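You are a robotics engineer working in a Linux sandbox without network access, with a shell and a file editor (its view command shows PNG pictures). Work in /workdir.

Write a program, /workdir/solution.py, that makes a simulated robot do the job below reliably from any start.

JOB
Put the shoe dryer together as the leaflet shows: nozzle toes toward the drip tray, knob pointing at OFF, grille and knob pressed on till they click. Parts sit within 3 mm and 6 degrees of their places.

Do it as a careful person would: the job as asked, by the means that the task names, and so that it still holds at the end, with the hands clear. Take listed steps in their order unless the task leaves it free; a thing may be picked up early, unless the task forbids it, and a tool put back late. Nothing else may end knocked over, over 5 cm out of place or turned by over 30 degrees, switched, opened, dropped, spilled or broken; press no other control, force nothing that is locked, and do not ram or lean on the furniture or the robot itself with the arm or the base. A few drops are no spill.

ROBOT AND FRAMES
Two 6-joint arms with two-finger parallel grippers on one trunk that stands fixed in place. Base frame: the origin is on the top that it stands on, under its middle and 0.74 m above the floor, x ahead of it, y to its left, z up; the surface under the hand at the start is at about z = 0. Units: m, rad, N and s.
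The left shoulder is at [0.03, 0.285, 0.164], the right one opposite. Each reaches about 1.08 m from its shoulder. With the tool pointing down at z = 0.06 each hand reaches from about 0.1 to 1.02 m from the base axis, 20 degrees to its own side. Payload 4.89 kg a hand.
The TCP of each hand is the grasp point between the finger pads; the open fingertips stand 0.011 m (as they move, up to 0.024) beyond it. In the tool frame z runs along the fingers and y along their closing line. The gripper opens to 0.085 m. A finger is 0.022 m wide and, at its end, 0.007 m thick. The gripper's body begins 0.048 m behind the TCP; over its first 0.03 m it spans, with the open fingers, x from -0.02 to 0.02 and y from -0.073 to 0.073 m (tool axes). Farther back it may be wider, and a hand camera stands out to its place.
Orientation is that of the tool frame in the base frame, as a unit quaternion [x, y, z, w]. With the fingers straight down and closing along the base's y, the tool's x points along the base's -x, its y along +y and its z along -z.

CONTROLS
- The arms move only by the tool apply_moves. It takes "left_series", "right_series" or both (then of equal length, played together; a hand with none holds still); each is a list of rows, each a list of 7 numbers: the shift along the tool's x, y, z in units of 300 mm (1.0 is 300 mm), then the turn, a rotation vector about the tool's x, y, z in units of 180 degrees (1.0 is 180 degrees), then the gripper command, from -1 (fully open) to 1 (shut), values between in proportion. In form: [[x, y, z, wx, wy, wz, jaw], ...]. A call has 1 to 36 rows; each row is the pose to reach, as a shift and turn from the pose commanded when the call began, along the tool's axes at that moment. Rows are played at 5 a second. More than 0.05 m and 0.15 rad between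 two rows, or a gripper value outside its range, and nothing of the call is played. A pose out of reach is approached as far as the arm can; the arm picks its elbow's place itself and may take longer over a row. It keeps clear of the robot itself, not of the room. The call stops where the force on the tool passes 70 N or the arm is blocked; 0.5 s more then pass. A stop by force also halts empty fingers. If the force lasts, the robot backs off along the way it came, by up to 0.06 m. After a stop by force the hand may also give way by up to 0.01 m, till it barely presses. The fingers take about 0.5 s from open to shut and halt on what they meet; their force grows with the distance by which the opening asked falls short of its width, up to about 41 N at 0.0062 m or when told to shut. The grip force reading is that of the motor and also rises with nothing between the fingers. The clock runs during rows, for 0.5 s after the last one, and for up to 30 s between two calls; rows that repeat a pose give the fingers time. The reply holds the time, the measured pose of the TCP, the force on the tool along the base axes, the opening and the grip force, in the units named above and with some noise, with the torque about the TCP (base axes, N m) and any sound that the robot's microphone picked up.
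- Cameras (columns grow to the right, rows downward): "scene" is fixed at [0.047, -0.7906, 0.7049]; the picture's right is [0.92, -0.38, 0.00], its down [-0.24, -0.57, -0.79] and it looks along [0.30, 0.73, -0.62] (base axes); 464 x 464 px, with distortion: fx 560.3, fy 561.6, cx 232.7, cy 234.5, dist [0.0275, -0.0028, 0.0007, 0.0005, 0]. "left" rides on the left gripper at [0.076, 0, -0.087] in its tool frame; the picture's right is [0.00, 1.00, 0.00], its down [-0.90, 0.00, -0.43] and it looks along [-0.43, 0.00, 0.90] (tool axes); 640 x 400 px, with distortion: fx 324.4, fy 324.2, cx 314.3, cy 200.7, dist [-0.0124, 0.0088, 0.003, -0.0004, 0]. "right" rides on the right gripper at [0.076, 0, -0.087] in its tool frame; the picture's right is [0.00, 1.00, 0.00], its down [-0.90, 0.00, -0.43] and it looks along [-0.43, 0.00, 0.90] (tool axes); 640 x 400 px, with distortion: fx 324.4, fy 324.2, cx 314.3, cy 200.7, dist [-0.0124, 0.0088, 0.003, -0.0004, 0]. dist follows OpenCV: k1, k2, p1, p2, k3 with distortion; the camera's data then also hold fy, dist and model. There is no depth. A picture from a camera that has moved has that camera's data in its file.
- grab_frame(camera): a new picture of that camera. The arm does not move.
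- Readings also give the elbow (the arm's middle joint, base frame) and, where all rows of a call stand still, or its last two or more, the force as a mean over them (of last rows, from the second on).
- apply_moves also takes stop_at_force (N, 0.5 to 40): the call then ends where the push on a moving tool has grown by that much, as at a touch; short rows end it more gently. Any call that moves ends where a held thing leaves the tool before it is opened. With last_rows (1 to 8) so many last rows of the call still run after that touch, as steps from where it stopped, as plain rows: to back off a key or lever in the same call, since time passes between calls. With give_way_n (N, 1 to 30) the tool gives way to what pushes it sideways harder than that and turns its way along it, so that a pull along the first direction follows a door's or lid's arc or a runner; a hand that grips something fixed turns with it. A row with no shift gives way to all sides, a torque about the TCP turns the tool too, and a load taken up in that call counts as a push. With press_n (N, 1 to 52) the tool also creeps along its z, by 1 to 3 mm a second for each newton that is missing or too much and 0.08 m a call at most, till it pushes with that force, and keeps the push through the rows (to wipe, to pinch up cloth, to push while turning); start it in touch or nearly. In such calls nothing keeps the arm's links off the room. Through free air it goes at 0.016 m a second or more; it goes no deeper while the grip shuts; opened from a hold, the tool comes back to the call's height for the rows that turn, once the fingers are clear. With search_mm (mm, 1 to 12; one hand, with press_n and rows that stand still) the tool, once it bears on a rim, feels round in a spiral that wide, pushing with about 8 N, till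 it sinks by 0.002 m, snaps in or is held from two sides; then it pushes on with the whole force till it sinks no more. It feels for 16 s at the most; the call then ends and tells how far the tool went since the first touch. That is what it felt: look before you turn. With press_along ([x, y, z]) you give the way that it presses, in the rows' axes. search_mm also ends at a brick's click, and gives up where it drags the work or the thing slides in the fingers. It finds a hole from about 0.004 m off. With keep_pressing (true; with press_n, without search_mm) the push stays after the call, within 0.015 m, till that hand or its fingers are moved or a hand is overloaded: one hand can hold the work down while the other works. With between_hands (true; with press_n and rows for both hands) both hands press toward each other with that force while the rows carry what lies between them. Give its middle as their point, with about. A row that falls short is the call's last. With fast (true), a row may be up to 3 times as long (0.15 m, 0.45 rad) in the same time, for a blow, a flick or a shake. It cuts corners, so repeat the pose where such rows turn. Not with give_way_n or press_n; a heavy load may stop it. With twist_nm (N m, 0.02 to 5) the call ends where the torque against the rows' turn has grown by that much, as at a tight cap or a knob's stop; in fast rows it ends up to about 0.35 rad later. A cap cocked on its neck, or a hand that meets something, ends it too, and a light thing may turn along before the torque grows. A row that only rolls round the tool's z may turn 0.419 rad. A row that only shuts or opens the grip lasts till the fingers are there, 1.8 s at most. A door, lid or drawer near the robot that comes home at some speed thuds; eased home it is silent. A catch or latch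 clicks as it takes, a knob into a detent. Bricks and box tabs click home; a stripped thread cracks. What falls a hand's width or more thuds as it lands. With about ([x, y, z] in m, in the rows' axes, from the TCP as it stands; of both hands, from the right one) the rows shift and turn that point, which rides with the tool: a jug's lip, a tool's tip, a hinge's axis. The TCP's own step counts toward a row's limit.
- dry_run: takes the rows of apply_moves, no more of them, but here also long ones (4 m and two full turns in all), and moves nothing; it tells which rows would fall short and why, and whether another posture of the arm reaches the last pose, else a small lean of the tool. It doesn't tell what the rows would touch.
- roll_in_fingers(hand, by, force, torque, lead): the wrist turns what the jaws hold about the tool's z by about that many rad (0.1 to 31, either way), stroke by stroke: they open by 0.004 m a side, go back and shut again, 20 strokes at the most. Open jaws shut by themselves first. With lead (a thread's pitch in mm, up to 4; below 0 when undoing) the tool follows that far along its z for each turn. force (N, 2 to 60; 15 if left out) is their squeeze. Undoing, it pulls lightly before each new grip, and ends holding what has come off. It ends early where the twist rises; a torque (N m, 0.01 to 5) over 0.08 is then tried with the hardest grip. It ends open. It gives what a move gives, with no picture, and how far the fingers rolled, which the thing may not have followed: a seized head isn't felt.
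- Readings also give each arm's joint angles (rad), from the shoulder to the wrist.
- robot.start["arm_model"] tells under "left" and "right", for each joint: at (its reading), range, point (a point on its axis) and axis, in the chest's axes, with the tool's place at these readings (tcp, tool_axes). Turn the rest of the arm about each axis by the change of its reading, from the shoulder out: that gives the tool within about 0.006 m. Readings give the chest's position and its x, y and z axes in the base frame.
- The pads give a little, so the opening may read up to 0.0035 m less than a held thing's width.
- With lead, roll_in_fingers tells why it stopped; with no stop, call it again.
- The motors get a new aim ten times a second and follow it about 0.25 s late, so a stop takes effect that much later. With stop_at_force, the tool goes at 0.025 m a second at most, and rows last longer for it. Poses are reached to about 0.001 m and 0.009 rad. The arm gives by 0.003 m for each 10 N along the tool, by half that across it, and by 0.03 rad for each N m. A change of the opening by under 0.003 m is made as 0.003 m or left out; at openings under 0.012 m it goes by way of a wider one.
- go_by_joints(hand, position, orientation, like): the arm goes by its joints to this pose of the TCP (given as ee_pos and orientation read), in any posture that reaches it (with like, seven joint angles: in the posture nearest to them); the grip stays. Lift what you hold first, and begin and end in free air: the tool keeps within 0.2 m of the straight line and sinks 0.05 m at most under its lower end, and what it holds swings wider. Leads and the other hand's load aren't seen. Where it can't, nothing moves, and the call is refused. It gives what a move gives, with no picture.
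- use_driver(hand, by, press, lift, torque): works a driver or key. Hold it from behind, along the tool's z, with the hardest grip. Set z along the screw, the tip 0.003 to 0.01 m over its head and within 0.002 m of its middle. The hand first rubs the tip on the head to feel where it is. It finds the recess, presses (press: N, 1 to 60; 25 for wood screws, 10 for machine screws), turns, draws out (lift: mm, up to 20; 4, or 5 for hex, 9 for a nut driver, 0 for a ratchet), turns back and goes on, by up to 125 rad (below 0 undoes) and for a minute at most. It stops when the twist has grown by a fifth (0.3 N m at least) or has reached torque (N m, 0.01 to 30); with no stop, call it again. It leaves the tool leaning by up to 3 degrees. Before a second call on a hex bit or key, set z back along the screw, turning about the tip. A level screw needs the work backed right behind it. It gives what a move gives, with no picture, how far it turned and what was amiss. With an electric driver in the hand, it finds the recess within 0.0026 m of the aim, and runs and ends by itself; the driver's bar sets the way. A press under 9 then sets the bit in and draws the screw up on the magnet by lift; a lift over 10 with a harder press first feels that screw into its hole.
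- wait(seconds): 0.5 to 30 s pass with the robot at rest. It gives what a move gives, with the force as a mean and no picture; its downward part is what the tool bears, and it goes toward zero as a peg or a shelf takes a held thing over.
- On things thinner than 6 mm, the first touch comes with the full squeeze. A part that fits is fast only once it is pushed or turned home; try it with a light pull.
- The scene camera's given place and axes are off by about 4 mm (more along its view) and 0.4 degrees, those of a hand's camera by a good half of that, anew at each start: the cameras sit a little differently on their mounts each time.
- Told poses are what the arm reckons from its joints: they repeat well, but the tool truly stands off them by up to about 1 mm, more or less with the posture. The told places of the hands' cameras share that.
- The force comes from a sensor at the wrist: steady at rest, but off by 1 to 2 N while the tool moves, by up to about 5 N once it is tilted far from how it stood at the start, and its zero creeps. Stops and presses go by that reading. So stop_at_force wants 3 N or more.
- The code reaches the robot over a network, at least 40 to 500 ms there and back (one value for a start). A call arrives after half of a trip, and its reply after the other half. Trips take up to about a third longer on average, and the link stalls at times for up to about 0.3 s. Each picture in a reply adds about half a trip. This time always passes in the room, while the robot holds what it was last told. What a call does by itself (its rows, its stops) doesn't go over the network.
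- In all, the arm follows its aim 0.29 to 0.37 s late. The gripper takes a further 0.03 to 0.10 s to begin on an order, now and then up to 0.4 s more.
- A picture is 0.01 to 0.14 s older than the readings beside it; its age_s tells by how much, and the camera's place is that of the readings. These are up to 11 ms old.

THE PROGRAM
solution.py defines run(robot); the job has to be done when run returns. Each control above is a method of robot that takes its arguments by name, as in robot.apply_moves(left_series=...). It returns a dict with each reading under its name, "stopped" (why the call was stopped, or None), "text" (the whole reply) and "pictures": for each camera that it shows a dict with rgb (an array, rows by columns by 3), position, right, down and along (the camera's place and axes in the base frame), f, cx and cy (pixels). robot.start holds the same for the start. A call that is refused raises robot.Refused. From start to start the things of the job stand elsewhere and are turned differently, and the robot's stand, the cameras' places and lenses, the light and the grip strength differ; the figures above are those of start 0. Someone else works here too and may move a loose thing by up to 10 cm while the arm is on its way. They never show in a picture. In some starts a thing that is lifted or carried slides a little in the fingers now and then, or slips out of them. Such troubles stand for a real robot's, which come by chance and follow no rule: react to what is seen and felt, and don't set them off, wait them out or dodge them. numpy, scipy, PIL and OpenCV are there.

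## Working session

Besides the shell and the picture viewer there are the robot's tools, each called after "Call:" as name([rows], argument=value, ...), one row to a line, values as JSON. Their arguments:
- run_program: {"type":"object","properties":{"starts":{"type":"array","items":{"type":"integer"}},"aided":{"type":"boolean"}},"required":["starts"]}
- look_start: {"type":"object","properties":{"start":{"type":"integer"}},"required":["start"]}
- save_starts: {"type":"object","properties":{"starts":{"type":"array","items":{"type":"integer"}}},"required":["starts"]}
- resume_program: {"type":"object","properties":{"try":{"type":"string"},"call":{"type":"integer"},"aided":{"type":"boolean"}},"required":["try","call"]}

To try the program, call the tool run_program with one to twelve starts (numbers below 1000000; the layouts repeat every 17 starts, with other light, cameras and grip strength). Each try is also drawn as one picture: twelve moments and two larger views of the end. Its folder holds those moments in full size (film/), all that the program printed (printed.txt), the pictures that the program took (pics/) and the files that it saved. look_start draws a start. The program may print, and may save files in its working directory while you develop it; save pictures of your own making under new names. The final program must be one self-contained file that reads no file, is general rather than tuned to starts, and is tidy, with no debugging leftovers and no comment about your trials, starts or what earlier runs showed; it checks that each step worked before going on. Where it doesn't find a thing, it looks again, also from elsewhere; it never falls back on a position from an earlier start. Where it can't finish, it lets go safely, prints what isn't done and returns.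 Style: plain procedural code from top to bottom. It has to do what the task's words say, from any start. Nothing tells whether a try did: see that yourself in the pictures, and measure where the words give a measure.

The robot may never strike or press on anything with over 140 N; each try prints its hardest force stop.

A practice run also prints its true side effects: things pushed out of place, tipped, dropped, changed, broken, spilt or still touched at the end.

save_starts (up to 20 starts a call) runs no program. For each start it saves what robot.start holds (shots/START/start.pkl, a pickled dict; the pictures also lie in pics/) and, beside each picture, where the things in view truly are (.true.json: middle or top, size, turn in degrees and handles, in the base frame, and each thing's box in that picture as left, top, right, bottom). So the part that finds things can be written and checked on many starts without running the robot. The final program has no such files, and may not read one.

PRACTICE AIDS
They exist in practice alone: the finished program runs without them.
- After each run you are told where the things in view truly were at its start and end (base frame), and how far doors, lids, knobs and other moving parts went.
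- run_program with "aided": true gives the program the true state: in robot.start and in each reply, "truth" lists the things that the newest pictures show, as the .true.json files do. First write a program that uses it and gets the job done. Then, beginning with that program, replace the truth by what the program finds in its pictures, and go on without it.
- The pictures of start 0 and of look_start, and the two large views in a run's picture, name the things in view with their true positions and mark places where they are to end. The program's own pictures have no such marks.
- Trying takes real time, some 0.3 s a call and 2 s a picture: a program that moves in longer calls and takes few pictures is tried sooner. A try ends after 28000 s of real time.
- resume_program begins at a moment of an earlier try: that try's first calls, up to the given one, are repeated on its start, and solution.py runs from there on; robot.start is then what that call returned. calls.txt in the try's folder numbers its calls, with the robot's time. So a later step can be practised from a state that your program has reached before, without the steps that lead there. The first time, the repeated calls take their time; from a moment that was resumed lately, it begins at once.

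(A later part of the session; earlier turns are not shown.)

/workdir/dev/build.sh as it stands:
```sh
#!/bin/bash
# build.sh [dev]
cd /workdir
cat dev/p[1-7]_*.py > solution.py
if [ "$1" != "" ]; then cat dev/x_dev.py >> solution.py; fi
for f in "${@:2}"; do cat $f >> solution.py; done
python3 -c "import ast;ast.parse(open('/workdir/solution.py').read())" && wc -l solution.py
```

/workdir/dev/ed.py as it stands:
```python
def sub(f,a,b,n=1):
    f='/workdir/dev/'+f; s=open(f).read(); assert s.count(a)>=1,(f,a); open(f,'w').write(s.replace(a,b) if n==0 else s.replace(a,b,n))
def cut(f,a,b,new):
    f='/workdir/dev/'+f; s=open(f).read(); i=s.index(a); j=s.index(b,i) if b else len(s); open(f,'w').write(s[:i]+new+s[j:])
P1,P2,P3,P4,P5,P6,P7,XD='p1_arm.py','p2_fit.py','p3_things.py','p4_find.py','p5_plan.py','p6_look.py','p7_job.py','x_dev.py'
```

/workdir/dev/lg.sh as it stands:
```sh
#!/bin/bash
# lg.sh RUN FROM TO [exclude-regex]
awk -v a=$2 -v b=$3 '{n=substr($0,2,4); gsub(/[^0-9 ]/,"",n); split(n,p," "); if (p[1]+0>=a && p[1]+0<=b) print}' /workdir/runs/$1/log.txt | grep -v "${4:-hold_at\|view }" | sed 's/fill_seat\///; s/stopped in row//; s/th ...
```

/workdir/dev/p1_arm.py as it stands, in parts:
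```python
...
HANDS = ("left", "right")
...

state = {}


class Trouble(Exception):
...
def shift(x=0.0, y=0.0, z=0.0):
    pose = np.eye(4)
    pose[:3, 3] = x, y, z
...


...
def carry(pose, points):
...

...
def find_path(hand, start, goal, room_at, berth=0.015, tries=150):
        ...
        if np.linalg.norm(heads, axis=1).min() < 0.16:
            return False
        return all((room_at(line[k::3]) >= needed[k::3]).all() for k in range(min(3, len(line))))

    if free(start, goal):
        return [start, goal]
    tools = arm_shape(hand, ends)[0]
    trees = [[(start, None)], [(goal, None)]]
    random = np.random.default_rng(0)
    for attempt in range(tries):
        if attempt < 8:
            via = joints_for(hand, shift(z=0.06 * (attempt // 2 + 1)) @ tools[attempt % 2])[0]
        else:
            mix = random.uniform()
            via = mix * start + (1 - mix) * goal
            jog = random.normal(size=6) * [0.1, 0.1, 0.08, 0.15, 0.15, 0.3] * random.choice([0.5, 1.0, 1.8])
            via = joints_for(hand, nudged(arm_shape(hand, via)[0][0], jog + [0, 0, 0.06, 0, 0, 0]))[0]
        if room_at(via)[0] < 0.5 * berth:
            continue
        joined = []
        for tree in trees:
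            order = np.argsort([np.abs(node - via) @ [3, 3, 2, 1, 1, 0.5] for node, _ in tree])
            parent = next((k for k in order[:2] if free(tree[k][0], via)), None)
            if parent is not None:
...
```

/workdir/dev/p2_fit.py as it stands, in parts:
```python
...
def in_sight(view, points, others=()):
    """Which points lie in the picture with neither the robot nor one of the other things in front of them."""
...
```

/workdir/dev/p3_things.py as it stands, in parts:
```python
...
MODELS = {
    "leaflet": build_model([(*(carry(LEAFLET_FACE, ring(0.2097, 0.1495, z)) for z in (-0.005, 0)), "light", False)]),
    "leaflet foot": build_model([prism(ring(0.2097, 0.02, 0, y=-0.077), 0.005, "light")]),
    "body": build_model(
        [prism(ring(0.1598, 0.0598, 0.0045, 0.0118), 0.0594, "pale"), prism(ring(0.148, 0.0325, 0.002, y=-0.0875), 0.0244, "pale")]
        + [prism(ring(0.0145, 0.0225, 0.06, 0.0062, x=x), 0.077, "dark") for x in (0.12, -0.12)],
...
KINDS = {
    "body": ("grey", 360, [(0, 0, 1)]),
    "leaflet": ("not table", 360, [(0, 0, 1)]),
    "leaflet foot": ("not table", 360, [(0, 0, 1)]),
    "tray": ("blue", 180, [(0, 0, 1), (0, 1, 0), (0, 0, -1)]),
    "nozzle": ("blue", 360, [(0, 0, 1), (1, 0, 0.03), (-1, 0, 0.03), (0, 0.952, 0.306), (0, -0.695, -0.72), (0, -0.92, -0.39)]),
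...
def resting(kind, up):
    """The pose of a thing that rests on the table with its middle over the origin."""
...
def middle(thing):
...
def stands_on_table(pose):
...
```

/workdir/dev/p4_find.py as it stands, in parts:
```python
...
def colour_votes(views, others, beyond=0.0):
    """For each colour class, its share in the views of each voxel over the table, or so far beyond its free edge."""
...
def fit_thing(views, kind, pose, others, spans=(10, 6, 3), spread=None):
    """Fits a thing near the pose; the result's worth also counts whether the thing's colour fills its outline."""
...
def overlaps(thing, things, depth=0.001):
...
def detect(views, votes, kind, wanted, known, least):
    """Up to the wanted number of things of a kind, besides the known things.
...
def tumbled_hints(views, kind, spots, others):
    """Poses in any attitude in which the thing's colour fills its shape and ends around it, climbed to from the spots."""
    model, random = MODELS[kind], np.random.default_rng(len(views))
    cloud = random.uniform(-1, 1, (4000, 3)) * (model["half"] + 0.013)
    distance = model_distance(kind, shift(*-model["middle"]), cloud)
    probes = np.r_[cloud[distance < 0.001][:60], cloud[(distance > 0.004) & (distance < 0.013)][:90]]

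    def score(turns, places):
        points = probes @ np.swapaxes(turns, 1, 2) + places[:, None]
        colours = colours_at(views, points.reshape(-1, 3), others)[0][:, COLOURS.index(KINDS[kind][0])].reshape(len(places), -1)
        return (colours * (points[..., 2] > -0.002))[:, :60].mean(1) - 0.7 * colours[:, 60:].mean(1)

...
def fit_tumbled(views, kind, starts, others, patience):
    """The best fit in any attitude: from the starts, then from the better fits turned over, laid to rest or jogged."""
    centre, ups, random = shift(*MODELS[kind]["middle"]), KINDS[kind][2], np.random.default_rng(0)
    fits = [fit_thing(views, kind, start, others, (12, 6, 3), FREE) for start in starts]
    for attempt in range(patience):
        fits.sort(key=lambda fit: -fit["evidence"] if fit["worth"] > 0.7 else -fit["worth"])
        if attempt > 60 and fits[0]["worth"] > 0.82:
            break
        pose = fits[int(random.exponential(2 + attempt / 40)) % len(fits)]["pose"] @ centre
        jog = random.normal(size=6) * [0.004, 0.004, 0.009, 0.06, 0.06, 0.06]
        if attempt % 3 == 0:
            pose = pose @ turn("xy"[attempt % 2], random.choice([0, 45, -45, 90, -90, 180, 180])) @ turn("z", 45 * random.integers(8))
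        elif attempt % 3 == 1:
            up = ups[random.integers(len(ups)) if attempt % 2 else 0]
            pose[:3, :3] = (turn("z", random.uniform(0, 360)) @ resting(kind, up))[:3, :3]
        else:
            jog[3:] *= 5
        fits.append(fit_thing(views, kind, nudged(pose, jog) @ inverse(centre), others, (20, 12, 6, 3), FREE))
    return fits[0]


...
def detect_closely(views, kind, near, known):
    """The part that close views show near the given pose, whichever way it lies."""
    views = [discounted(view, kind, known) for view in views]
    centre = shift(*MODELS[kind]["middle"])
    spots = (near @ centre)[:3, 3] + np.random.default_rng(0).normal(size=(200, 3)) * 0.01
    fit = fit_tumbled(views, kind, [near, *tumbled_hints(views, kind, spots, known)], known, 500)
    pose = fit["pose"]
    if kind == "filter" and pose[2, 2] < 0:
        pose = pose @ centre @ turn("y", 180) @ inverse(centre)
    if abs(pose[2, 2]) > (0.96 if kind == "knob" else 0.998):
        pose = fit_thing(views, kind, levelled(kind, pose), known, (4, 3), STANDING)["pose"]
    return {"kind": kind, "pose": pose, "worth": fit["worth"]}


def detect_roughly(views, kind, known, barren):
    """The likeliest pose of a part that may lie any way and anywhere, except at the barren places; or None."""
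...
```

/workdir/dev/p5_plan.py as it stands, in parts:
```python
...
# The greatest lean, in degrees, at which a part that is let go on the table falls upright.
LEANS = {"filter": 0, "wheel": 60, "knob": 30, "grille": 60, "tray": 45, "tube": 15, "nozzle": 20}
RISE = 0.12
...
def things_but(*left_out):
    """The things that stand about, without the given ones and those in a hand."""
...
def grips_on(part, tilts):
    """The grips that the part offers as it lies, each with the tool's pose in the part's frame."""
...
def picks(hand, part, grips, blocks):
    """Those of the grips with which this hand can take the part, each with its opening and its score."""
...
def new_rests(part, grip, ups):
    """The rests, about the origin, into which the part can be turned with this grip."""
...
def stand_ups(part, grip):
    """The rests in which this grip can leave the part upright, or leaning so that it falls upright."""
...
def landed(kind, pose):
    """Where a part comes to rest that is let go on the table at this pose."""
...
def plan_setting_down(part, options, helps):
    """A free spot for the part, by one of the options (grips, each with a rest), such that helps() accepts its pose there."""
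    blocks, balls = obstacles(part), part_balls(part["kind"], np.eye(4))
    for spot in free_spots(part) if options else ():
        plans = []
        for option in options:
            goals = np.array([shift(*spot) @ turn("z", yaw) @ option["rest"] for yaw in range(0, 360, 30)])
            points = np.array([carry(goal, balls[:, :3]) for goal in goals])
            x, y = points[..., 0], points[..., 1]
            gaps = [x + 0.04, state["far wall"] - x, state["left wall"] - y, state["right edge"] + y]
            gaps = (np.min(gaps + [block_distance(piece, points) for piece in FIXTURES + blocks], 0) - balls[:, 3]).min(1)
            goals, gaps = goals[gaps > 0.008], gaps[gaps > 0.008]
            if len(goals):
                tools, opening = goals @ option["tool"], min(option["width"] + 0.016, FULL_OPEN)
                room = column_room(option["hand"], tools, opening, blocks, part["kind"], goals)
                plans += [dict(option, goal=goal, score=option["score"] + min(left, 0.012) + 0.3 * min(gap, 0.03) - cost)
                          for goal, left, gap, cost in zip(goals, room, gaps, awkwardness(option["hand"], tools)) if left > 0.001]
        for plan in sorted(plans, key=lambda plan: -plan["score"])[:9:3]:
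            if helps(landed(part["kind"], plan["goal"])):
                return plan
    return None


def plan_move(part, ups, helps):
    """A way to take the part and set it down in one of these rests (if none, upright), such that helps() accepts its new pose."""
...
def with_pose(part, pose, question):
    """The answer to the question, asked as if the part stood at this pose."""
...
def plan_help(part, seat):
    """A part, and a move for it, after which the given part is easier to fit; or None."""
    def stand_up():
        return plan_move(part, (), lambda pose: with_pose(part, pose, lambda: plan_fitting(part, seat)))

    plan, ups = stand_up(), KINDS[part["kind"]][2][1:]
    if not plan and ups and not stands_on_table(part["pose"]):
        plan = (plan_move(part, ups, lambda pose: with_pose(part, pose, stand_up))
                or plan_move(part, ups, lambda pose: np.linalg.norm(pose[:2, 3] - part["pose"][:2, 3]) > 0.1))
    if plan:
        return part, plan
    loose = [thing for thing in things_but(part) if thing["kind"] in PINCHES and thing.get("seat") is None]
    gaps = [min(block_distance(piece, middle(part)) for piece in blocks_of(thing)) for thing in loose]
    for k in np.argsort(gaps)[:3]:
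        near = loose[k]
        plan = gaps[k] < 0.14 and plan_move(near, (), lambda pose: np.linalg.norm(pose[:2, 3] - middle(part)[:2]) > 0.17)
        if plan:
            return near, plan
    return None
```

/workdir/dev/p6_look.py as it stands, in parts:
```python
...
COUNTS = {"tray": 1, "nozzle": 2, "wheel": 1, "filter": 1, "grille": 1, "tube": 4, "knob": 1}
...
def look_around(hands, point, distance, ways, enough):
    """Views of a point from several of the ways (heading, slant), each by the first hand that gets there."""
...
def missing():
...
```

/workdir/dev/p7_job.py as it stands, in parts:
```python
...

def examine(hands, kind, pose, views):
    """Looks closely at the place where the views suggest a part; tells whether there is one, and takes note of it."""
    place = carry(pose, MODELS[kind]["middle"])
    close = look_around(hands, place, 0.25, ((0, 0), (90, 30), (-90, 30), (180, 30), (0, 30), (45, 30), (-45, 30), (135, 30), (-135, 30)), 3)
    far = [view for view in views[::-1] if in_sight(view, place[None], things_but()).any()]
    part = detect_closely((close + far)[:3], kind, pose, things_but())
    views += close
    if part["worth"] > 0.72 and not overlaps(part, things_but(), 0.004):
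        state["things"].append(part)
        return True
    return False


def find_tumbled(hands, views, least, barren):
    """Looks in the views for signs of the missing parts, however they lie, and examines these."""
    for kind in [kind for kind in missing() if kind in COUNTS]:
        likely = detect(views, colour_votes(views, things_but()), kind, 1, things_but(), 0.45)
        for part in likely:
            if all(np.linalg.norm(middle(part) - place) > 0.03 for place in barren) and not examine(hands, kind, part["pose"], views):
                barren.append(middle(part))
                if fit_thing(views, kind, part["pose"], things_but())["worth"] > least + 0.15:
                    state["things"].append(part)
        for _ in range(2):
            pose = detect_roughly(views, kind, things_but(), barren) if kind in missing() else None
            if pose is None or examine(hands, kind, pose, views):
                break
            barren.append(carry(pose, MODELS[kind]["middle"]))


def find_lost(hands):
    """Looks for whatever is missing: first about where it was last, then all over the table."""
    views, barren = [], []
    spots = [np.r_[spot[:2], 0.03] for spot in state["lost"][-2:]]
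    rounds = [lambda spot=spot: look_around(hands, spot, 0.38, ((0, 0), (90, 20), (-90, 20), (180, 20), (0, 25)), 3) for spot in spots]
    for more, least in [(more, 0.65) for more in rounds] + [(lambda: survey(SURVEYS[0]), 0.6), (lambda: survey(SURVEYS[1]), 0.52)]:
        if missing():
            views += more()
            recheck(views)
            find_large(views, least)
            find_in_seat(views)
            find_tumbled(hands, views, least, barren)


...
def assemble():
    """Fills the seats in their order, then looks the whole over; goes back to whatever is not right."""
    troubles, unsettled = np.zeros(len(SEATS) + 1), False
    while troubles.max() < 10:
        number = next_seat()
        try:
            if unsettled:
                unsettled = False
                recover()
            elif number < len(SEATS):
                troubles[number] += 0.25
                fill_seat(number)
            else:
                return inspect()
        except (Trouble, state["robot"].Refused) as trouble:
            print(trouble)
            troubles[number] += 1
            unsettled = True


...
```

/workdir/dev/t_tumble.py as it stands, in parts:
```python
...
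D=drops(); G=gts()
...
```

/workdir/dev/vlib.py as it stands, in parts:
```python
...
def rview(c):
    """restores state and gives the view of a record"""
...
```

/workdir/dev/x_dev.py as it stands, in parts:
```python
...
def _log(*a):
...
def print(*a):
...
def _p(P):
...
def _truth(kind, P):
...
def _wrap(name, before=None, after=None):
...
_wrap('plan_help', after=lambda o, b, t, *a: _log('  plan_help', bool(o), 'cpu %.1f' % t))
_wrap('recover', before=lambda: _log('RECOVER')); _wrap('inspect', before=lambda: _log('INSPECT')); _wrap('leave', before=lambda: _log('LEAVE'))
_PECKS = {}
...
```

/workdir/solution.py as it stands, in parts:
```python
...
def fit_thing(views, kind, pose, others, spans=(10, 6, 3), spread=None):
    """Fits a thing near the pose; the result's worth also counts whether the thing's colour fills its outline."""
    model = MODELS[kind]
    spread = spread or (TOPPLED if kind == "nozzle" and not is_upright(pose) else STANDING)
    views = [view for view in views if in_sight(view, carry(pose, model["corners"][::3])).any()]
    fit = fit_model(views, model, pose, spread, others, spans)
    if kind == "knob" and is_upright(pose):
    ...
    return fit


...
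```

```bash
cd /workdir/dev; cat > e.py <<'EOF'
exec(open('/workdir/dev/ed.py').read())
cut(P7,'def examine(hands','def find_lost(hands):','''def examine(hands, kind, pose, views):
    """Looks closely at the place where the views suggest a part; tells whether there is one, and takes note of it."""
    place, first = carry(pose, MODELS[kind]["middle"]), chance.uniform(-25, 25)
    ways = [(first, 0)] + [(first + yaw, 30) for yaw in (90, -90, 180, 0, 45, -45, 135, -135)]
    close = look_around(hands, place, 0.25, ways, 3)
    far = [view for view in views[::-1] if in_sight(view, place[None], things_but()).any()]
    part = detect_closely((close + far)[:3], kind, pose, things_but())
    views += close
    if part["worth"] > 0.72 and not overlaps(part, things_but(), 0.004):
        state["things"].append(part)
        return True
    return False


def find_tumbled(hands, views, kind, least, barren):
    """Looks in the views for signs of a missing part, however it lies, and examines these."""
    for part in detect(views, colour_votes(views, things_but()), kind, 1, things_but(), 0.45):
        if all(np.linalg.norm(middle(part) - place) > 0.03 for place in barren):
            if examine(hands, kind, part["pose"], views):
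                return
            if fit_thing(views, kind, part["pose"], things_but())["worth"] > least + 0.15:
                return state["things"].append(part)
            barren.append(middle(part))
    for _ in range(2):
        pose = detect_roughly(views, kind, things_but(), barren)
        if pose is None or examine(hands, kind, pose, views):
            return
        barren.append(carry(pose, MODELS[kind]["middle"]))


''')
sub(P7,'views, barren = [], []','views, barren = [], {kind: [] for kind in COUNTS}')
sub(P7,'''            find_tumbled(hands, views, least, barren)
''','''            for kind in [kind for kind in missing() if kind in COUNTS]:
                find_tumbled(hands, views, kind, least, barren[kind])
''')
sub(P1,'state = {}\n','state = {}\nchance = np.random.default_rng(0)\n')
sub(P1,'    random = np.random.default_rng(0)\n','')
sub(P1,'mix = random.uniform()','mix = chance.uniform()')
sub(P1,'jog = random.normal(size=6) * [0.1, 0.1, 0.08, 0.15, 0.15, 0.3] * random.choice','jog = chance.normal(size=6) * [0.1, 0.1, 0.08, 0.15, 0.15, 0.3] * chance.choice')
sub(P4,'    model, random = MODELS[kind], np.random.default_rng(len(views))\n','    model = MODELS[kind]\n')
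sub(P4,'centre, ups, random = shift(*MODELS[kind]["middle"]), KINDS[kind][2], np.random.default_rng(0)','centre, ups = shift(*MODELS[kind]["middle"]), KINDS[kind][2]')
sub(P4,'np.random.default_rng(0).normal','chance.normal')
sub(P4,'random.','chance.',0)
sub(XD,"_wrap('recover',","""_wrap('detect_closely', after=lambda o, b, t, v, k, *a: _log('  closely', k, len(v), _p(o['pose']), 'up %.2f worth %.2f' % (o['pose'][2, 2], o['worth']), np.round(middle(o) * 1000), _truth(k, o['pose']), 'cpu %.0f' % t))
_wrap('detect_roughly', after=lambda o, b, t, v, k, *a: _log('  roughly', k, len(v), o is not None and _p(o), 'cpu %.0f' % t))
_wrap('recover',""")
EOF
python3 e.py; grep -n "random" p*.py; cd ..; bash dev/build.sh dev
cat > dev/t2.py <<'EOF'
exec(open('/workdir/dev/t_dplan.py').read().split("if __name__")[0])
ks=[i for i in range(len(D)) if D[i]['kind']=='knob']
print([(i,D[i]['truth']['tilt']) for i in ks])
i=[i for i in ks if D[i]['truth']['tilt']>150][0]
d=D[i]; rview(d['far'][0]); state['unknown']=[]
for up in [(1,0,0),(0,0,-1)]:
    p={'kind':'knob','pose':shift(.35,-.45)@resting('knob',up)}
    gs=grips_on(p,(0, 15, -15, 30, -30, 45, -45, 55, -55, 64, -64, 72, -72))
    print(up,len(gs),sorted({(g['tilt'],round(float((p['pose']@g['tool'])[2,3]*1000))) for g in gs}))
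    for h in HANDS:
        u=picks(h,p,gs,[])
        print(h,len(u),sorted({(g['tilt'],len(stand_ups(p,g)),len(new_rests(p,g,[(1,0,0)]))) for g in u}))
EOF
export OMP_NUM_THREADS=1 OPENBLAS_NUM_THREADS=1; python3 dev/t2.py
```

```text
p1_arm.py:20:chance = np.random.default_rng(0)
2255 solution.pyTraceback (most recent call last):
  File "/workdir/dev/t2.py", line 1, in <module>
    exec(open('/workdir/dev/t_dplan.py').read().split("if __name__")[0])
    ~~~~^^^^^^^^^^^^^^^^^^^^^^^^^^^^^^^^^^^^^^^^^^^^^^^^^^^^^^^^^^^^^^^^
  File "<string>", line 1
    exec(open('/workdir/dev/t_tumble.py').read().split("
                                                       ^
SyntaxError: unterminated string literal (detected at line 1)
```

```bash
cd /workdir; sed -i "1s/.*/exec(open('\/workdir\/dev\/t_dplan.py').read().rsplit(\"if __name__\",1)[0])/" dev/t2.py; export OMP_NUM_THREADS=1 OPENBLAS_NUM_THREADS=1; python3 dev/t2.py
```

```text
[(12, 180), (23, 0), (34, 180), (55, 0), (56, 0), (82, 0), (83, 0), (84, 180), (94, 0), (95, 0)]
(1, 0, 0) 108 [(-72, 21), (-72, 22), (-64, 23), (-64, 25), (-55, 25), (-55, 28), (-45, 27), (-45, 31), (-45, 34), (-30, 30), (-30, 34), (-30, 36), (-15, 32), (-15, 35), (-15, 36), (-15, 37), (0, 32), (0, 33), (0, 37), (15, 32), (15, 35), (15, 36), (15, 37), (30, 30), (30, 34), (30, 36), (45, 27), (45, 31), (45, 34), (55, 25), (55, 28), (64, 23), (64, 25), (72, 21), (72, 22)]
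left 12 [(-15, 1, 1), (-15, 5, 1), (0, 3, 1), (15, 1, 1), (15, 5, 1)]
right 48 [(-45, 0, 1), (-30, 0, 1), (-15, 1, 1), (0, 3, 1), (15, 1, 1), (30, 0, 1), (45, 0, 1), (55, 0, 1), (64, 0, 1)]
(0, 0, -1) 384 [(-55, 25), (-45, 27), (-30, 28), (-15, 28), (-15, 31), (0, 26), (0, 31), (15, 28), (15, 31), (30, 28), (45, 27), (55, 25)]
left 100 [(-45, 0, 1), (-30, 0, 1), (-15, 0, 1), (15, 0, 1), (30, 0, 1), (45, 0, 1), (55, 0, 1)]
right 234 [(-45, 0, 1), (-30, 0, 1), (-15, 0, 1), (0, 0, 0), (15, 0, 1), (30, 0, 1), (45, 0, 1), (55, 0, 1)]
```

```bash
cd /workdir/dev; cat > e.py <<'EOF'
exec(open('/workdir/dev/ed.py').read())
sub(P5,'''        for plan in sorted(plans, key=lambda plan: -plan["score"])[:9:3]:
            if helps(landed(part["kind"], plan["goal"])):
                return plan
''','''        tried = []
        for plan in sorted(plans, key=lambda plan: -plan["score"]):
            pose = landed(part["kind"], plan["goal"])
            shape = pose[:3, :3] if KINDS[part["kind"]][1] else pose[:3, 2]
            if len(tried) < 4 and all(np.abs(shape - other).max() > 0.7 for other in tried):
                if helps(pose):
                    return plan
                tried.append(shape)
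''')
sub(P5,'"knob": 30,','"knob": 45,')
EOF
python3 e.py; cd ..; export OMP_NUM_THREADS=1 OPENBLAS_NUM_THREADS=1; timeout 500 python3 dev/t_dplan.py 0 12 34 84
```

```text
12 knob 180 [l w31 o55 t0 side-0 ->180] [r w31 o55 t0 side-0 ->180] [r w31 o55 t0 side0 ->180] [r w31 o55 t0 side0 ->180] [r w31 o55 t0 side0 ->180] LOOP 79s
34 knob 180 [l w31 o55 t0 side0 ->180] [r w31 o55 t0 side-0 ->180] [l w31 o55 t15 side0 ->180] [r w31 o55 t0 side-0 ->180] [l w31 o55 t15 side0 ->180] LOOP 73s
84 knob 180 [l w31 o55 t0 side-0 ->180] [r w31 o55 t0 side0 ->180] [r w31 o55 t0 side-0 ->180] [r w31 o55 t0 side-0 ->180] [r w31 o55 t0 side-0 ->180] LOOP 82s
```

```bash
cd /workdir/dev; cat > e.py <<'EOF'
exec(open('/workdir/dev/ed.py').read())
cut(P5,'''    plan, ups = stand_up(), KINDS''','''    if plan:
        return part, plan''','''    plan, ups = stand_up(), KINDS[part["kind"]][2][1:]
    if not stands_on_table(part["pose"]):
        for up in ups:
            plan = plan or plan_move(part, [up], lambda pose: with_pose(part, pose, stand_up))
        plan = plan or plan_move(part, ups, lambda pose: np.linalg.norm(pose[:2, 3] - part["pose"][:2, 3]) > 0.1)
''')
sub(P7,'troubles[number] += 0.25','troubles[number] += 0.5')
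sub(P7,'troubles.max() < 10','troubles.max() < 12')
EOF
python3 e.py; cd ..; export OMP_NUM_THREADS=1 OPENBLAS_NUM_THREADS=1; timeout 500 python3 dev/t_dplan.py 0 12 34 84; bash dev/build.sh dev
(python3 dev/t_dplan.py 0 > dev/dplan0.txt 2>&1 &) 
```

```text
12 knob 180 [r w31 o55 t-45 side-0 ->90] [r w31 o55 t-15 side0 ->30] FIT 3s
34 knob 180 [r w31 o55 t-45 side0 ->90] [l w31 o55 t15 side-0 ->45] FIT 2s
84 knob 180 [l w31 o55 t-45 side-0 ->90] [l w31 o55 t15 side-0 ->45] FIT 2s
2261 solution.py
```

Call:
run_program(starts=[50,55,62,65,66,67,68,69], aided=true)

```text
start 50: the program ran to its end; ended at 1054 s after 368 calls; force stops 0; side effects: none; picture: runs/021_start50/film.png
truly, at the start (base frame, m): dryer body middle [0.387, 0.062, 0.04], turned -89.0 degrees; fan wheel middle [0.16, -0.035, 0.014], turned 122.0 degrees; charcoal filter middle [0.204, 0.162, 0.027], turned 95.0 degrees; drip tray middle [0.245, 0.421, 0.011], turned -100.0 degrees; air tube middle [0.349, 0.373, 0.048], turned 138.0 degrees; air tube middle [0.031, 0.158, 0.048], turned 163.0 degrees; air tube middle [0.437, 0.49, 0.048], turned 23.0 degrees; air tube middle [0.327, 0.466, 0.048], turned 10.0 degrees; shoe nozzle middle [0.364, -0.165, 0.049], turned 110.0 degrees; shoe nozzle middle [0.516, -0.209, 0.049], turned 14.0 degrees; fan grille middle [0.112, -0.177, 0.012], turned 18.0 degrees; timer knob middle [0.253, -0.338, 0.01], turned -164.0 degrees; dryer leaflet middle [0.61, 0.075, 0.133], turned -91.0 degrees
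truly, at the end (base frame, m): dryer body middle [0.326, -0.005, 0.065], turned -76.0 degrees; fan wheel middle [0.356, 0.002, 0.061], turned 109.0 degrees; charcoal filter middle [0.339, 0.072, 0.061], turned 104.0 degrees; drip tray middle [0.245, 0.421, 0.011], turned -100.0 degrees; air tube middle [0.349, 0.373, 0.048], turned 138.0 degrees; air tube middle [0.031, 0.158, 0.048], turned 163.0 degrees; air tube middle [0.437, 0.49, 0.048], turned 23.0 degrees; air tube middle [0.327, 0.466, 0.048], turned 10.0 degrees; shoe nozzle middle [0.424, -0.162, 0.026], turned 88.0 degrees; shoe nozzle middle [0.516, -0.209, 0.049], turned 14.0 degrees; fan grille middle [0.11, -0.18, 0.012], turned 22.0 degrees; timer knob middle [0.361, -0.061, 0.108], turned -90.0 degrees; dryer leaflet middle [0.61, 0.075, 0.133], turned -91.0 degrees
[248] the knob is not seen in its seat
[260] the knob does not sit right
[277] the knob does not come up
[291] the knob has not stayed as it was set down
[326] the knob does not come up
[339] the knob has not stayed as it was set down
[374] the knob does not come up
[388] the knob has not stayed as it was set down
[423] the knob does not come up
[436] the knob has not stayed as it was set down
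[1040] the knob does not come up
[1054] Not done: knob, grille, tray, tube, tube, tube, tube, nozzle, nozzle
pecks {'filter': 2, 'wheel': 1, 'knob': 1} views 118 calls 368 real 1390 cpu 760

start 55: the program ran to its end; ended at 1071 s after 513 calls; force stops 0; side effects: none; picture: runs/021_start55/film.png
truly, at the start (base frame, m): dryer body middle [0.303, -0.047, 0.04], turned -90.0 degrees; charcoal filter middle [0.185, 0.382, 0.027], turned 90.0 degrees; drip tray middle [0.202, 0.211, 0.011], turned 25.0 degrees; air tube middle [0.447, -0.038, 0.048], turned -162.0 degrees; air tube middle [0.439, 0.098, 0.048], turned -44.0 degrees; air tube middle [0.445, 0.23, 0.048], turned 115.0 degrees; shoe nozzle middle [0.438, -0.3, 0.049], turned 85.0 degrees; shoe nozzle middle [0.444, -0.405, 0.049], turned -66.0 degrees; fan grille middle [0.229, -0.417, 0.012], turned 170.0 degrees; timer knob middle [0.427, -0.521, 0.01], turned 45.0 degrees; dryer leaflet middle [0.617, -0.047, 0.133], turned -90.0 degrees
truly, at the end (base frame, m): dryer body middle [0.303, -0.047, 0.04], turned -90.0 degrees; fan wheel middle [0.333, -0.047, 0.036], turned -123.0 degrees; charcoal filter middle [0.333, 0.023, 0.049], turned 90.0 degrees; drip tray middle [0.244, -0.047, 0.025], turned 90.0 degrees; air tube middle [0.333, -0.167, 0.183], turned -90.0 degrees; air tube middle [0.333, 0.073, 0.183], turned 90.0 degrees; air tube middle [0.333, -0.167, 0.108], turned -89.0 degrees; air tube middle [0.333, 0.073, 0.108], turned 90.0 degrees; shoe nozzle middle [0.319, -0.167, 0.259], turned -90.0 degrees; shoe nozzle middle [0.481, -0.148, 0.02], turned 129.0 degrees; fan grille middle [0.333, -0.047, 0.066], turned -179.0 degrees; timer knob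 middle [0.323, -0.117, 0.07], turned -86.0 degrees
[123] the right arm was stopped on its way: stopped in row 9 (right hand): the held thing left the tool; the commanded pose is now the measured one
[123] the filter is not in the fingers
[430] the right arm was stopped on its way: stopped in row 14 (right hand): the held thing left the tool; the commanded pose is now the measured one
[430] the grille is not in the fingers
[784] the right arm was stopped on its way: stopped in row 11 (right hand): the held thing left the tool; the commanded pose is now the measured one
[784] the nozzle is not in the fingers
[821] no nozzle is within reach
[862] no nozzle is within reach
[902] no nozzle is within reach
[942] no nozzle is within reach
[981] no nozzle is within reach
[1020] no nozzle is within reach
[1060] no nozzle is within reach
[1071] Not done: nozzle
pecks {'filter': 1, 'wheel': 1, 'knob': 1, 'grille': 1, 'tray': 2, 'tube': 6, 'nozzle': 1} views 140 calls 513 real 882 cpu 123

start 62: the program ran to its end; ended at 156 s after 70 calls; force stops 0; side effects: none; picture: runs/021_start62/film.png
truly, at the start (base frame, m): dryer body middle [0.282, -0.066, 0.04], turned 90.0 degrees; fan wheel middle [0.165, -0.506, 0.014], turned -42.0 degrees; charcoal filter middle [0.059, 0.257, 0.027], turned -1.0 degrees; drip tray middle [0.233, 0.263, 0.011], turned -90.0 degrees; air tube middle [0.442, 0.342, 0.048], turned 157.0 degrees; air tube middle [0.137, 0.12, 0.048], turned -57.0 degrees; air tube middle [0.442, -0.013, 0.048], turned -5.0 degrees; shoe nozzle middle [0.368, -0.284, 0.049], turned -66.0 degrees; shoe nozzle middle [0.489, -0.332, 0.049], turned -172.0 degrees; fan grille middle [0.18, -0.355, 0.012], turned -11.0 degrees; timer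 knob middle [0.277, -0.382, 0.01], turned 30.0 degrees; dryer leaflet middle [0.616, -0.036, 0.133], turned -91.0 degrees
truly, at the end (base frame, m): dryer body middle [0.282, -0.066, 0.04], turned 90.0 degrees; fan wheel middle [0.165, -0.506, 0.014], turned -42.0 degrees; charcoal filter middle [0.059, 0.257, 0.027], turned -1.0 degrees; drip tray middle [0.233, 0.263, 0.011], turned -90.0 degrees; air tube middle [0.442, 0.342, 0.048], turned 157.0 degrees; air tube middle [0.137, 0.12, 0.048], turned -57.0 degrees; air tube middle [0.442, -0.013, 0.048], turned -5.0 degrees; shoe nozzle middle [0.368, -0.284, 0.049], turned -66.0 degrees; shoe nozzle middle [0.489, -0.332, 0.049], turned -172.0 degrees; fan grille middle [0.18, -0.355, 0.012], turned -11.0 degrees; timer knob middle [0.277, -0.382, 0.01], turned 30.0 degrees
[114] no way to the filter
[119] no way to the filter
[125] no way to the filter
[130] no way to the filter
[136] no way to the filter
[142] no way to the filter
[147] no way to the filter
[153] no way to the filter
[156] Not done: filter, wheel, knob, grille, tray, tube, tube, tube, tube, nozzle, nozzle
pecks {} views 19 calls 70 real 150 cpu 36

start 65: the program ran to its end; ended at 687 s after 355 calls; force stops 0; side effects: none; picture: runs/021_start65/film.png
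truly, at the start (base frame, m): dryer body middle [0.32, -0.059, 0.04], turned -89.0 degrees; charcoal filter middle [0.319, 0.175, 0.027], turned -166.0 degrees; drip tray middle [0.197, 0.286, 0.011], turned -98.0 degrees; air tube middle [0.143, 0.106, 0.048], turned 78.0 degrees; air tube middle [0.297, 0.366, 0.048], turned 42.0 degrees; air tube middle [0.465, 0.022, 0.048], turned 58.0 degrees; shoe nozzle middle [0.379, -0.283, 0.049], turned 163.0 degrees; shoe nozzle middle [0.471, -0.394, 0.049], turned 50.0 degrees; fan grille middle [0.195, -0.365, 0.012], turned -99.0 degrees; timer knob middle [0.26, -0.456, 0.01], turned -64.0 degrees; dryer leaflet middle [0.617, -0.037, 0.133], turned -88.0 degrees
truly, at the end (base frame, m): dryer body middle [0.32, -0.059, 0.04], turned -89.0 degrees; fan wheel middle [0.35, -0.058, 0.036], turned -47.0 degrees; charcoal filter middle [0.348, 0.012, 0.049], turned 92.0 degrees; drip tray middle [0.26, -0.061, 0.025], turned -88.0 degrees; air tube middle [0.353, -0.178, 0.183], turned 92.0 degrees; air tube middle [0.347, 0.061, 0.108], turned 92.0 degrees; air tube middle [0.347, 0.061, 0.183], turned -88.0 degrees; air tube middle [0.353, -0.178, 0.108], turned 92.0 degrees; shoe nozzle middle [0.332, 0.061, 0.259], turned -89.0 degrees; shoe nozzle middle [0.339, -0.179, 0.259], turned -88.0 degrees; fan grille middle [0.35, -0.058, 0.066], turned 52.0 degrees; timer knob middle [0.342, -0.129, 0.07], turned -88.0 degrees
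[288] no way to the grille
[295] no way to the grille
[686] The shoe dryer is put together.
pecks {'filter': 1, 'wheel': 1, 'knob': 1, 'grille': 1, 'tray': 1, 'tube': 4, 'nozzle': 2} views 81 calls 355 real 563 cpu 40

start 66: the program ran to its end; ended at 1295 s after 674 calls; force stops 0; side effects: none; picture: runs/021_start66/film.png
truly, at the start (base frame, m): dryer body middle [0.301, -0.016, 0.04], turned -91.0 degrees; fan wheel middle [0.147, -0.198, 0.014], turned 17.0 degrees; charcoal filter middle [0.399, 0.199, 0.027], turned 17.0 degrees; drip tray middle [0.189, 0.334, 0.011], turned 99.0 degrees; air tube middle [0.469, -0.038, 0.048], turned -82.0 degrees; air tube middle [0.363, 0.302, 0.048], turned 60.0 degrees; air tube middle [0.477, 0.077, 0.048], turned -24.0 degrees; air tube middle [0.322, 0.407, 0.048], turned -97.0 degrees; shoe nozzle middle [0.49, -0.257, 0.049], turned -180.0 degrees; shoe nozzle middle [0.37, -0.335, 0.049], turned -81.0 degrees; fan grille middle [0.147, -0.305, 0.012], turned 17.0 degrees; timer knob middle [0.311, -0.41, 0.01], turned 50.0 degrees; dryer leaflet middle [0.618, 0.023, 0.133], turned -89.0 degrees
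truly, at the end (base frame, m): dryer body middle [0.301, -0.016, 0.04], turned -91.0 degrees; fan wheel middle [0.331, -0.016, 0.036], turned 52.0 degrees; charcoal filter middle [0.332, 0.053, 0.049], turned 89.0 degrees; drip tray middle [0.243, -0.015, 0.025], turned 89.0 degrees; air tube middle [0.329, -0.137, 0.108], turned -91.0 degrees; air tube middle [0.329, -0.137, 0.183], turned 89.0 degrees; air tube middle [0.334, 0.104, 0.108], turned -91.0 degrees; air tube middle [0.334, 0.104, 0.183], turned -91.0 degrees; shoe nozzle middle [0.315, -0.136, 0.259], turned -91.0 degrees; shoe nozzle middle [0.32, 0.104, 0.259], turned -91.0 degrees; fan grille middle [0.331, -0.017, 0.066], turned 74.0 degrees; timer knob middle [0.32, -0.086, 0.07], turned -91.0 degrees; dryer leaflet middle [0.618, 0.023, 0.133], turned -89.0 degrees
[230] no way to the grille
[236] no way to the grille
[242] no way to the grille
[880] the tray is not in the fingers
[950] the right arm was stopped on its way: stopped in row 20 (right hand): the held thing left the tool; the commanded pose is now the measured one
[950] the tray is not in the fingers
[1295] The shoe dryer is put together.
pecks {'filter': 3, 'wheel': 1, 'knob': 1, 'grille': 1, 'tray': 3, 'tube': 4, 'nozzle': 2} views 138 calls 674 real 1124 cpu 194

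start 67: the program ran to its end; ended at 648 s after 365 calls; force stops 0; side effects: none; picture: runs/021_start67/film.png
truly, at the start (base frame, m): dryer body middle [0.387, 0.062, 0.04], turned -89.0 degrees; fan wheel middle [0.16, -0.035, 0.014], turned 122.0 degrees; charcoal filter middle [0.204, 0.162, 0.027], turned 95.0 degrees; drip tray middle [0.245, 0.421, 0.011], turned -100.0 degrees; air tube middle [0.349, 0.373, 0.048], turned 138.0 degrees; air tube middle [0.031, 0.158, 0.048], turned 163.0 degrees; air tube middle [0.437, 0.49, 0.048], turned 23.0 degrees; air tube middle [0.327, 0.466, 0.048], turned 10.0 degrees; shoe nozzle middle [0.364, -0.165, 0.049], turned 110.0 degrees; shoe nozzle middle [0.516, -0.209, 0.049], turned 14.0 degrees; fan grille middle [0.112, -0.177, 0.012], turned 18.0 degrees; timer knob middle [0.253, -0.338, 0.01], turned -164.0 degrees; dryer leaflet middle [0.61, 0.075, 0.133], turned -91.0 degrees
truly, at the end (base frame, m): dryer body middle [0.387, 0.062, 0.04], turned -89.0 degrees; fan wheel middle [0.418, 0.063, 0.036], turned 95.0 degrees; charcoal filter middle [0.417, 0.133, 0.049], turned 91.0 degrees; drip tray middle [0.328, 0.061, 0.025], turned -89.0 degrees; air tube middle [0.419, -0.058, 0.108], turned 91.0 degrees; air tube middle [0.415, 0.183, 0.183], turned -89.0 degrees; air tube middle [0.419, -0.058, 0.183], turned -89.0 degrees; air tube middle [0.416, 0.183, 0.108], turned -89.0 degrees; shoe nozzle middle [0.405, -0.057, 0.259], turned -89.0 degrees; shoe nozzle middle [0.401, 0.183, 0.259], turned -89.0 degrees; fan grille middle [0.417, 0.063, 0.066], turned 48.0 degrees; timer knob middle [0.409, -0.007, 0.07], turned -89.0 degrees; dryer leaflet middle [0.61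, 0.075, 0.133], turned -91.0 degrees
[648] The shoe dryer is put together.
pecks {'filter': 1, 'wheel': 1, 'knob': 1, 'grille': 1, 'tray': 4, 'tube': 4, 'nozzle': 2} views 85 calls 365 real 565 cpu 39

start 68: the program ran to its end; ended at 1054 s after 495 calls; force stops 0; side effects: none; picture: runs/021_start68/film.png
truly, at the start (base frame, m): dryer body middle [0.316, -0.023, 0.04], turned -87.0 degrees; fan wheel middle [0.053, -0.206, 0.014], turned 81.0 degrees; charcoal filter middle [0.459, 0.239, 0.027], turned 162.0 degrees; drip tray middle [0.409, 0.37, 0.011], turned 1.0 degrees; air tube middle [0.07, 0.117, 0.048], turned -124.0 degrees; air tube middle [0.353, 0.224, 0.048], turned -170.0 degrees; air tube middle [0.47, -0.117, 0.048], turned 15.0 degrees; air tube middle [0.164, 0.084, 0.048], turned -147.0 degrees; shoe nozzle middle [0.47, -0.211, 0.049], turned 27.0 degrees; shoe nozzle middle [0.414, -0.324, 0.049], turned -156.0 degrees; fan grille middle [0.205, -0.334, 0.012], turned -172.0 degrees; timer knob middle [0.441, -0.432, 0.01], turned -141.0 degrees; dryer leaflet middle [0.617, -0.047, 0.133], turned -90.0 degrees
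truly, at the end (base frame, m): dryer body middle [0.316, -0.023, 0.04], turned -87.0 degrees; fan wheel middle [0.346, -0.022, 0.036], turned 111.0 degrees; charcoal filter middle [0.343, 0.049, 0.049], turned -87.0 degrees; drip tray middle [0.257, -0.025, 0.025], turned 93.0 degrees; air tube middle [0.34, 0.098, 0.183], turned -87.0 degrees; air tube middle [0.352, -0.142, 0.183], turned -87.0 degrees; air tube middle [0.352, -0.141, 0.108], turned -87.0 degrees; air tube middle [0.34, 0.098, 0.108], turned 93.0 degrees; shoe nozzle middle [0.338, -0.142, 0.259], turned -87.0 degrees; shoe nozzle middle [0.326, 0.098, 0.259], turned -87.0 degrees; fan grille middle [0.346, -0.021, 0.066], turned -151.0 degrees; timer knob middle [0.339, -0.092, 0.07], turned -87.0 degrees
[266] the filter does not go in
[303] the filter is not in the fingers
[1054] The shoe dryer is put together.
pecks {'filter': 154, 'wheel': 1, 'knob': 1, 'grille': 1, 'tray': 1, 'tube': 4, 'nozzle': 2} views 108 calls 495 real 846 cpu 63

start 69: the program ran to its end; ended at 685 s after 374 calls; force stops 0; side effects: none; picture: runs/021_start69/film.png
truly, at the start (base frame, m): dryer body middle [0.283, 0.043, 0.04], turned -88.0 degrees; charcoal filter middle [0.177, 0.339, 0.027], turned 3.0 degrees; drip tray middle [0.29, 0.404, 0.011], turned -68.0 degrees; air tube middle [0.459, 0.058, 0.048], turned -26.0 degrees; air tube middle [0.455, 0.24, 0.048], turned -24.0 degrees; air tube middle [0.479, -0.102, 0.048], turned 149.0 degrees; air tube middle [0.452, 0.397, 0.048], turned -168.0 degrees; shoe nozzle middle [0.397, -0.197, 0.049], turned 136.0 degrees; shoe nozzle middle [0.36, -0.345, 0.049], turned -37.0 degrees; fan grille middle [0.127, -0.254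, 0.012], turned -125.0 degrees; timer knob middle [0.2, -0.381, 0.01], turned -4.0 degrees; dryer leaflet middle [0.617, 0.053, 0.133], turned -90.0 degrees
truly, at the end (base frame, m): dryer body middle [0.283, 0.043, 0.04], turned -88.0 degrees; fan wheel middle [0.313, 0.043, 0.036], turned 12.0 degrees; charcoal filter middle [0.311, 0.114, 0.049], turned -88.0 degrees; drip tray middle [0.224, 0.041, 0.025], turned -88.0 degrees; air tube middle [0.309, 0.163, 0.108], turned -88.0 degrees; air tube middle [0.316, -0.077, 0.183], turned -88.0 degrees; air tube middle [0.316, -0.077, 0.108], turned 92.0 degrees; air tube middle [0.309, 0.163, 0.183], turned 92.0 degrees; shoe nozzle middle [0.302, -0.078, 0.259], turned -89.0 degrees; shoe nozzle middle [0.296, 0.163, 0.259], turned -89.0 degrees; fan grille middle [0.313, 0.044, 0.066], turned -96.0 degrees; timer knob middle [0.305, -0.027, 0.07], turned -88.0 degrees; dryer leaflet middle [0.617, 0.053, 0.133], turned -90.0 degrees
[240] the knob is not in the fingers
[685] The shoe dryer is put together.
pecks {'filter': 1, 'wheel': 1, 'knob': 1, 'grille': 1, 'tray': 1, 'tube': 4, 'nozzle': 2} views 89 calls 374 real 602 cpu 49
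```

```bash
cd /workdir; grep -n "SEAT\|PRINT" runs/021_start50/log.txt | head -12; W=200 bash dev/lg.sh 021_start50 108 150 "hold_at"
```

```text
64:[ 44   92.0] SEAT 0 filter
98:[ 71  153.7] SEAT 1 wheel
129:[ 96  200.2] SEAT 2 knob
162:[121  247.5] PRINT the knob is not seen in its seat
178:[129  260.2] PRINT the knob does not sit right
180:[129  260.2] SEAT 2 knob
194:[139  277.1] PRINT the knob does not come up
205:[147  290.6] PRINT the knob has not stayed as it was set down
231:[155  307.0] SEAT 2 knob
245:[165  325.7] PRINT the knob does not come up
256:[173  338.9] PRINT the knob has not stayed as it was set down
282:[181  354.6] SEAT 2 knob
[108 226.5] l take/glide 6 [251.3,-337.2,148.0] F [-0.9,-0.3,-1.0] T [0.04,-0.14,0.0] w 0.0316 
[109 229.7] l go/follow 11 [408.9,-8.4,147.9] F [-1.4,-0.3,0.0] T [0.05,-0.22,0.0] w 0.0308 
[111 229.7] view 31 left insert/sight age 0.054
[111 229.7] held [-0.25,0.0,3.75] [0.0,0.0,0.0] [409.1,-8.5,115.8] yaw -89.6 tilt 0.2 TRUE [410.0,-9.0,116.0] yaw -103.0 tilt 0
[111 229.7] body [-0.15,0.79,-0.0] [-0.0,-0.0,0.0] sup 0.95 seen 0.45 [416.9,62.6,-0.0] yaw -89.2 tilt 0.0 TRUE [417.0,63.0,0.0] yaw -89.0 tilt 0
[113 232.3] view 32 left insert/sight age 0.032
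[113 232.3] held same [408.1,-8.1,85.4] yaw -89.2 tilt 0.3 TRUE [409.0,-8.0,86.0] yaw -103.0 tilt 0
[113 232.3] body [-0.18,0.18,-0.0] [0.0,-0.0,-0.01] sup 0.82 seen 0.36 [416.7,62.8,-0.0] yaw -89.2 tilt 0.0 TRUE [417.0,63.0,0.0] yaw -89.0 tilt 0
[116 238.3] l insert/feel_in/glide 9 {'saf': 3.5} [407.3,-7.2,92.7] F [-1.1,-0.2,0.5] T [0.01,-0.19,0.01] w 0.0308 STOP 9 
[117 240.0] l insert/feel_in/press 4 {'press_n': 6} [407.5,-7.3,92.6] F [-2.28,0.63,5.11] T [0.04,-0.22,0.02] w 0.0308 
[118 242.9] l insert/feel_in/press 10 {'press_n': 26} [408.1,-7.1,88.8] F [-3.65,3.53,21.81] T [0.07,-0.13,0.06] w 0.0308 HEARD snap
[119 244.8] l let_go/set_jaws 2 [408.0,-7.0,88.8] F [-0.99,0.4,0.05] T [-0.04,-0.13,0.01] w 0.0436 
[120 247.5] l let_go 9 [407.7,-7.9,198.9] F [-0.8,-0.1,-0.8] T [0.02,-0.11,0.01] w 0.0436 
[121 247.5] view 33 left fill_seat age 0.047
[121 247.5] body [0.28,-0.21,0.0] [0.0,0.0,0.0] sup 0.98 seen 0.62 [417.0,62.6,-0.0] yaw -89.2 tilt 0.0 TRUE [417.0,63.0,0.0] yaw -89.0 tilt 0
[121 247.5] at seat knob 2 False sup 0.96 seen 1.00 worth 0.96 [70.0,-10.4,60.1] yaw -13.8 tilt 0.1 TRUE [408.0,-7.0,60.0] yaw -103.0 tilt 0
[121 247.5] ! fill_seat the knob is not seen in its seat
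[121 247.5] PRINT the knob is not seen in its seat
[121 247.5] RECOVER
[121 247.5] INSPECT
[122 249.5] l recover/inspect/set_jaws 2 [407.7,-7.9,198.7] F [-0.53,-0.09,-0.76] T [0.04,-0.08,0.01] w 0.0853 
[123 251.2] r recover/inspect/set_jaws 2 [638.9,-287.8,651.6] F [2.0,-1.11,1.2] T [0.18,0.31,0.11] w 0.0853 
[124 252.9] l look/go/follow 4 [323.9,61.0,229.9] F [-0.9,-0.2,-0.4] T [0.02,-0.14,0.01] w 0.0853 
[125 252.9] view 34 left inspect/look_around/look age 0.049
[126 255.9] l look/go/follow 8 [358.8,-10.8,229.8] F [-1.7,0.2,-0.3] T [-0.02,-0.24,-0.05] w 0.0853 
[127 255.9] view 35 left inspect/look_around/look age 0.042
[128 260.2] l look/go/follow 15 [355.7,132.6,230.2] F [0.0,-1.0,-0.5] T [0.13,-0.02,0.01] w 0.0853 
[129 260.2] view 36 left inspect/look_around/look age 0.03
[129 260.2] body [-0.03,0.02,-0.0] [-0.0,-0.0,0.01] sup 0.92 seen 0.92 [417.0,62.6,-0.0] yaw -89.2 tilt 0.0 TRUE [417.0,63.0,0.0] yaw -89.0 tilt 0
[129 260.2] at seat filter 0 True sup 0.75 seen 0.57 worth 0.75 [-69.7,0.1,21.9] yaw -179.6 tilt 0.2 TRUE [417.0,133.0,22.0] yaw 91.0 tilt 0
[129 260.2] at seat knob 2 False sup 0.90 seen 1.00 worth 0.90 [70.0,-9.9,59.6] yaw -13.9 tilt 0.0 TRUE [408.0,-7.0,60.0] yaw -103.0 tilt 0
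[129 260.2] ! inspect the knob does not sit right
[129 260.2] ! recover the knob does not sit right
[129 260.2] PRINT the knob does not sit right
[129 260.2] RECOVER
[129 260.2] SEAT 2 knob
[129 260.2] take knob [408.1,-7.6,59.6] yaw -103.1 tilt 0.0 left tilt 0 width 0.031 open 0.055 score 0.0373 goal [408.0,-7.5,60.0] yaw -89.2 tilt 0.0
[130 263.1] l take/set_jaws 2 [355.7,132.6,230.1] F [-0.22,-0.94,-0.39] T [0.12,-0.05,0.02] w 0.0552 
[131 265.0] l take/go/follow 5 [407.9,-7.3,208.2] F [-1.0,-0.2,0.5] T [0.01,-0.14,0.01] w 0.0552 
[133 265.0] view 37 left take age 0.026
[134 267.0] l take/glide 2 [407.5,-7.1,192.6] F [-0.6,-0.2,-0.2] T [0.0,-0.09,-0.01] w 0.0552 
[135 272.1] l take 21 {'saf': 6} [408.4,-7.3,91.9] F [-1.9,-0.2,-0.2] T [0.02,-0.29,0.01] w 0.0552 
[136 273.5] l take/glide 3 {'saf': 6} [407.6,-7.8,88.1] F [-0.9,-0.8,0.3] T [0.13,-0.14,0.0] w 0.0552 
[137 275.2] l take/set_jaws 2 [407.9,-7.6,88.4] F [-1.15,-0.16,1.8] T [0.07,-0.09,-0.14] w 0.0308 
[138 275.2] view 38 left take/note_grip age 0.054
[138 275.2] grip [0.07,-0.04,0.0] [0.0,0.0,-0.5] sup 1.00 seen 1.00 [407.7,-7.3,59.7] yaw -102.9 tilt 0.2 TRUE [408.0,-7.0,60.0] yaw -103.0 tilt 0
[139 277.1] l take 10 {'saf': 12} [407.7,-7.8,88.5] F [-1.0,-2.8,-2.9] T [0.11,-0.21,-0.19] w 0.0308 STOP 3 
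[139 277.1] ! take the knob does not come up
[139 277.1] ! fill_seat the knob does not come up
[139 277.1] PRINT the knob does not come up
[139 277.1] RECOVER
[140 280.5] l recover/rise_clear 6 {'saf': 12} [408.1,-7.0,149.3] F [-0.1,-0.7,-12.2] T [-0.15,0.07,-0.07] w 0.0308 
[141 282.6] l set_down/go/follow 6 [210.1,-1.9,148.1] F [0.9,-0.6,-11.3] T [0.03,0.08,-0.19] w 0.0308 
[143 284.2] l put_away/set_down/glide 2 [210.2,-0.9,134.4] F [-0.5,-2.3,-10.3] T [0.14,-0.11,-0.09] w 0.0308 
[144 286.4] l put_away/set_down/glide 19 {'saf': 5} [209.8,-1.8,110.4] F [-1.1,-0.5,-11.4] T [-0.02,-0.21,-0.22] w 0.0308 STOP 7 
[145 287.9] l set_down/let_go/set_jaws 2 [209.9,-2.0,110.8] F [-1.3,0.02,-5.18] T [-0.02,-0.17,-0.01] w 0.0432 
[146 290.6] l put_away/set_down/let_go 9 [209.4,-1.1,231.0] F [-1.0,-0.2,-0.8] T [0.02,-0.14,-0.01] w 0.0432 
[147 290.6] view 39 left recover/put_away/set_down age 0.038
[147 290.6] LOSE knob [209.9,-1.7,0.0] yaw -120.0 tilt 0.0 sup 0.22 seen 1.00 0.21739130434782608
[147 290.6] ! recover the knob has not stayed as it was set down
[147 290.6] PRINT the knob has not stayed as it was set down
[147 290.6] RECOVER
[148 292.6] l recover/set_jaws 2 [209.5,-1.2,230.9] F [-0.96,-0.02,-0.73] T [0.0,-0.14,0.0] w 0.0853 
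[149 293.8] r recover/set_jaws 2 [638.8,-287.7,651.3] F [2.15,-0.56,1.08] T [0.12,0.35,0.06] w 0.0853 
[150 296.8] l look/go/follow 10 [246.1,-2.0,300.9] F [-0.9,-0.5,-0.6] T [0.05,-0.08,-0.03] w 0.0853 
```

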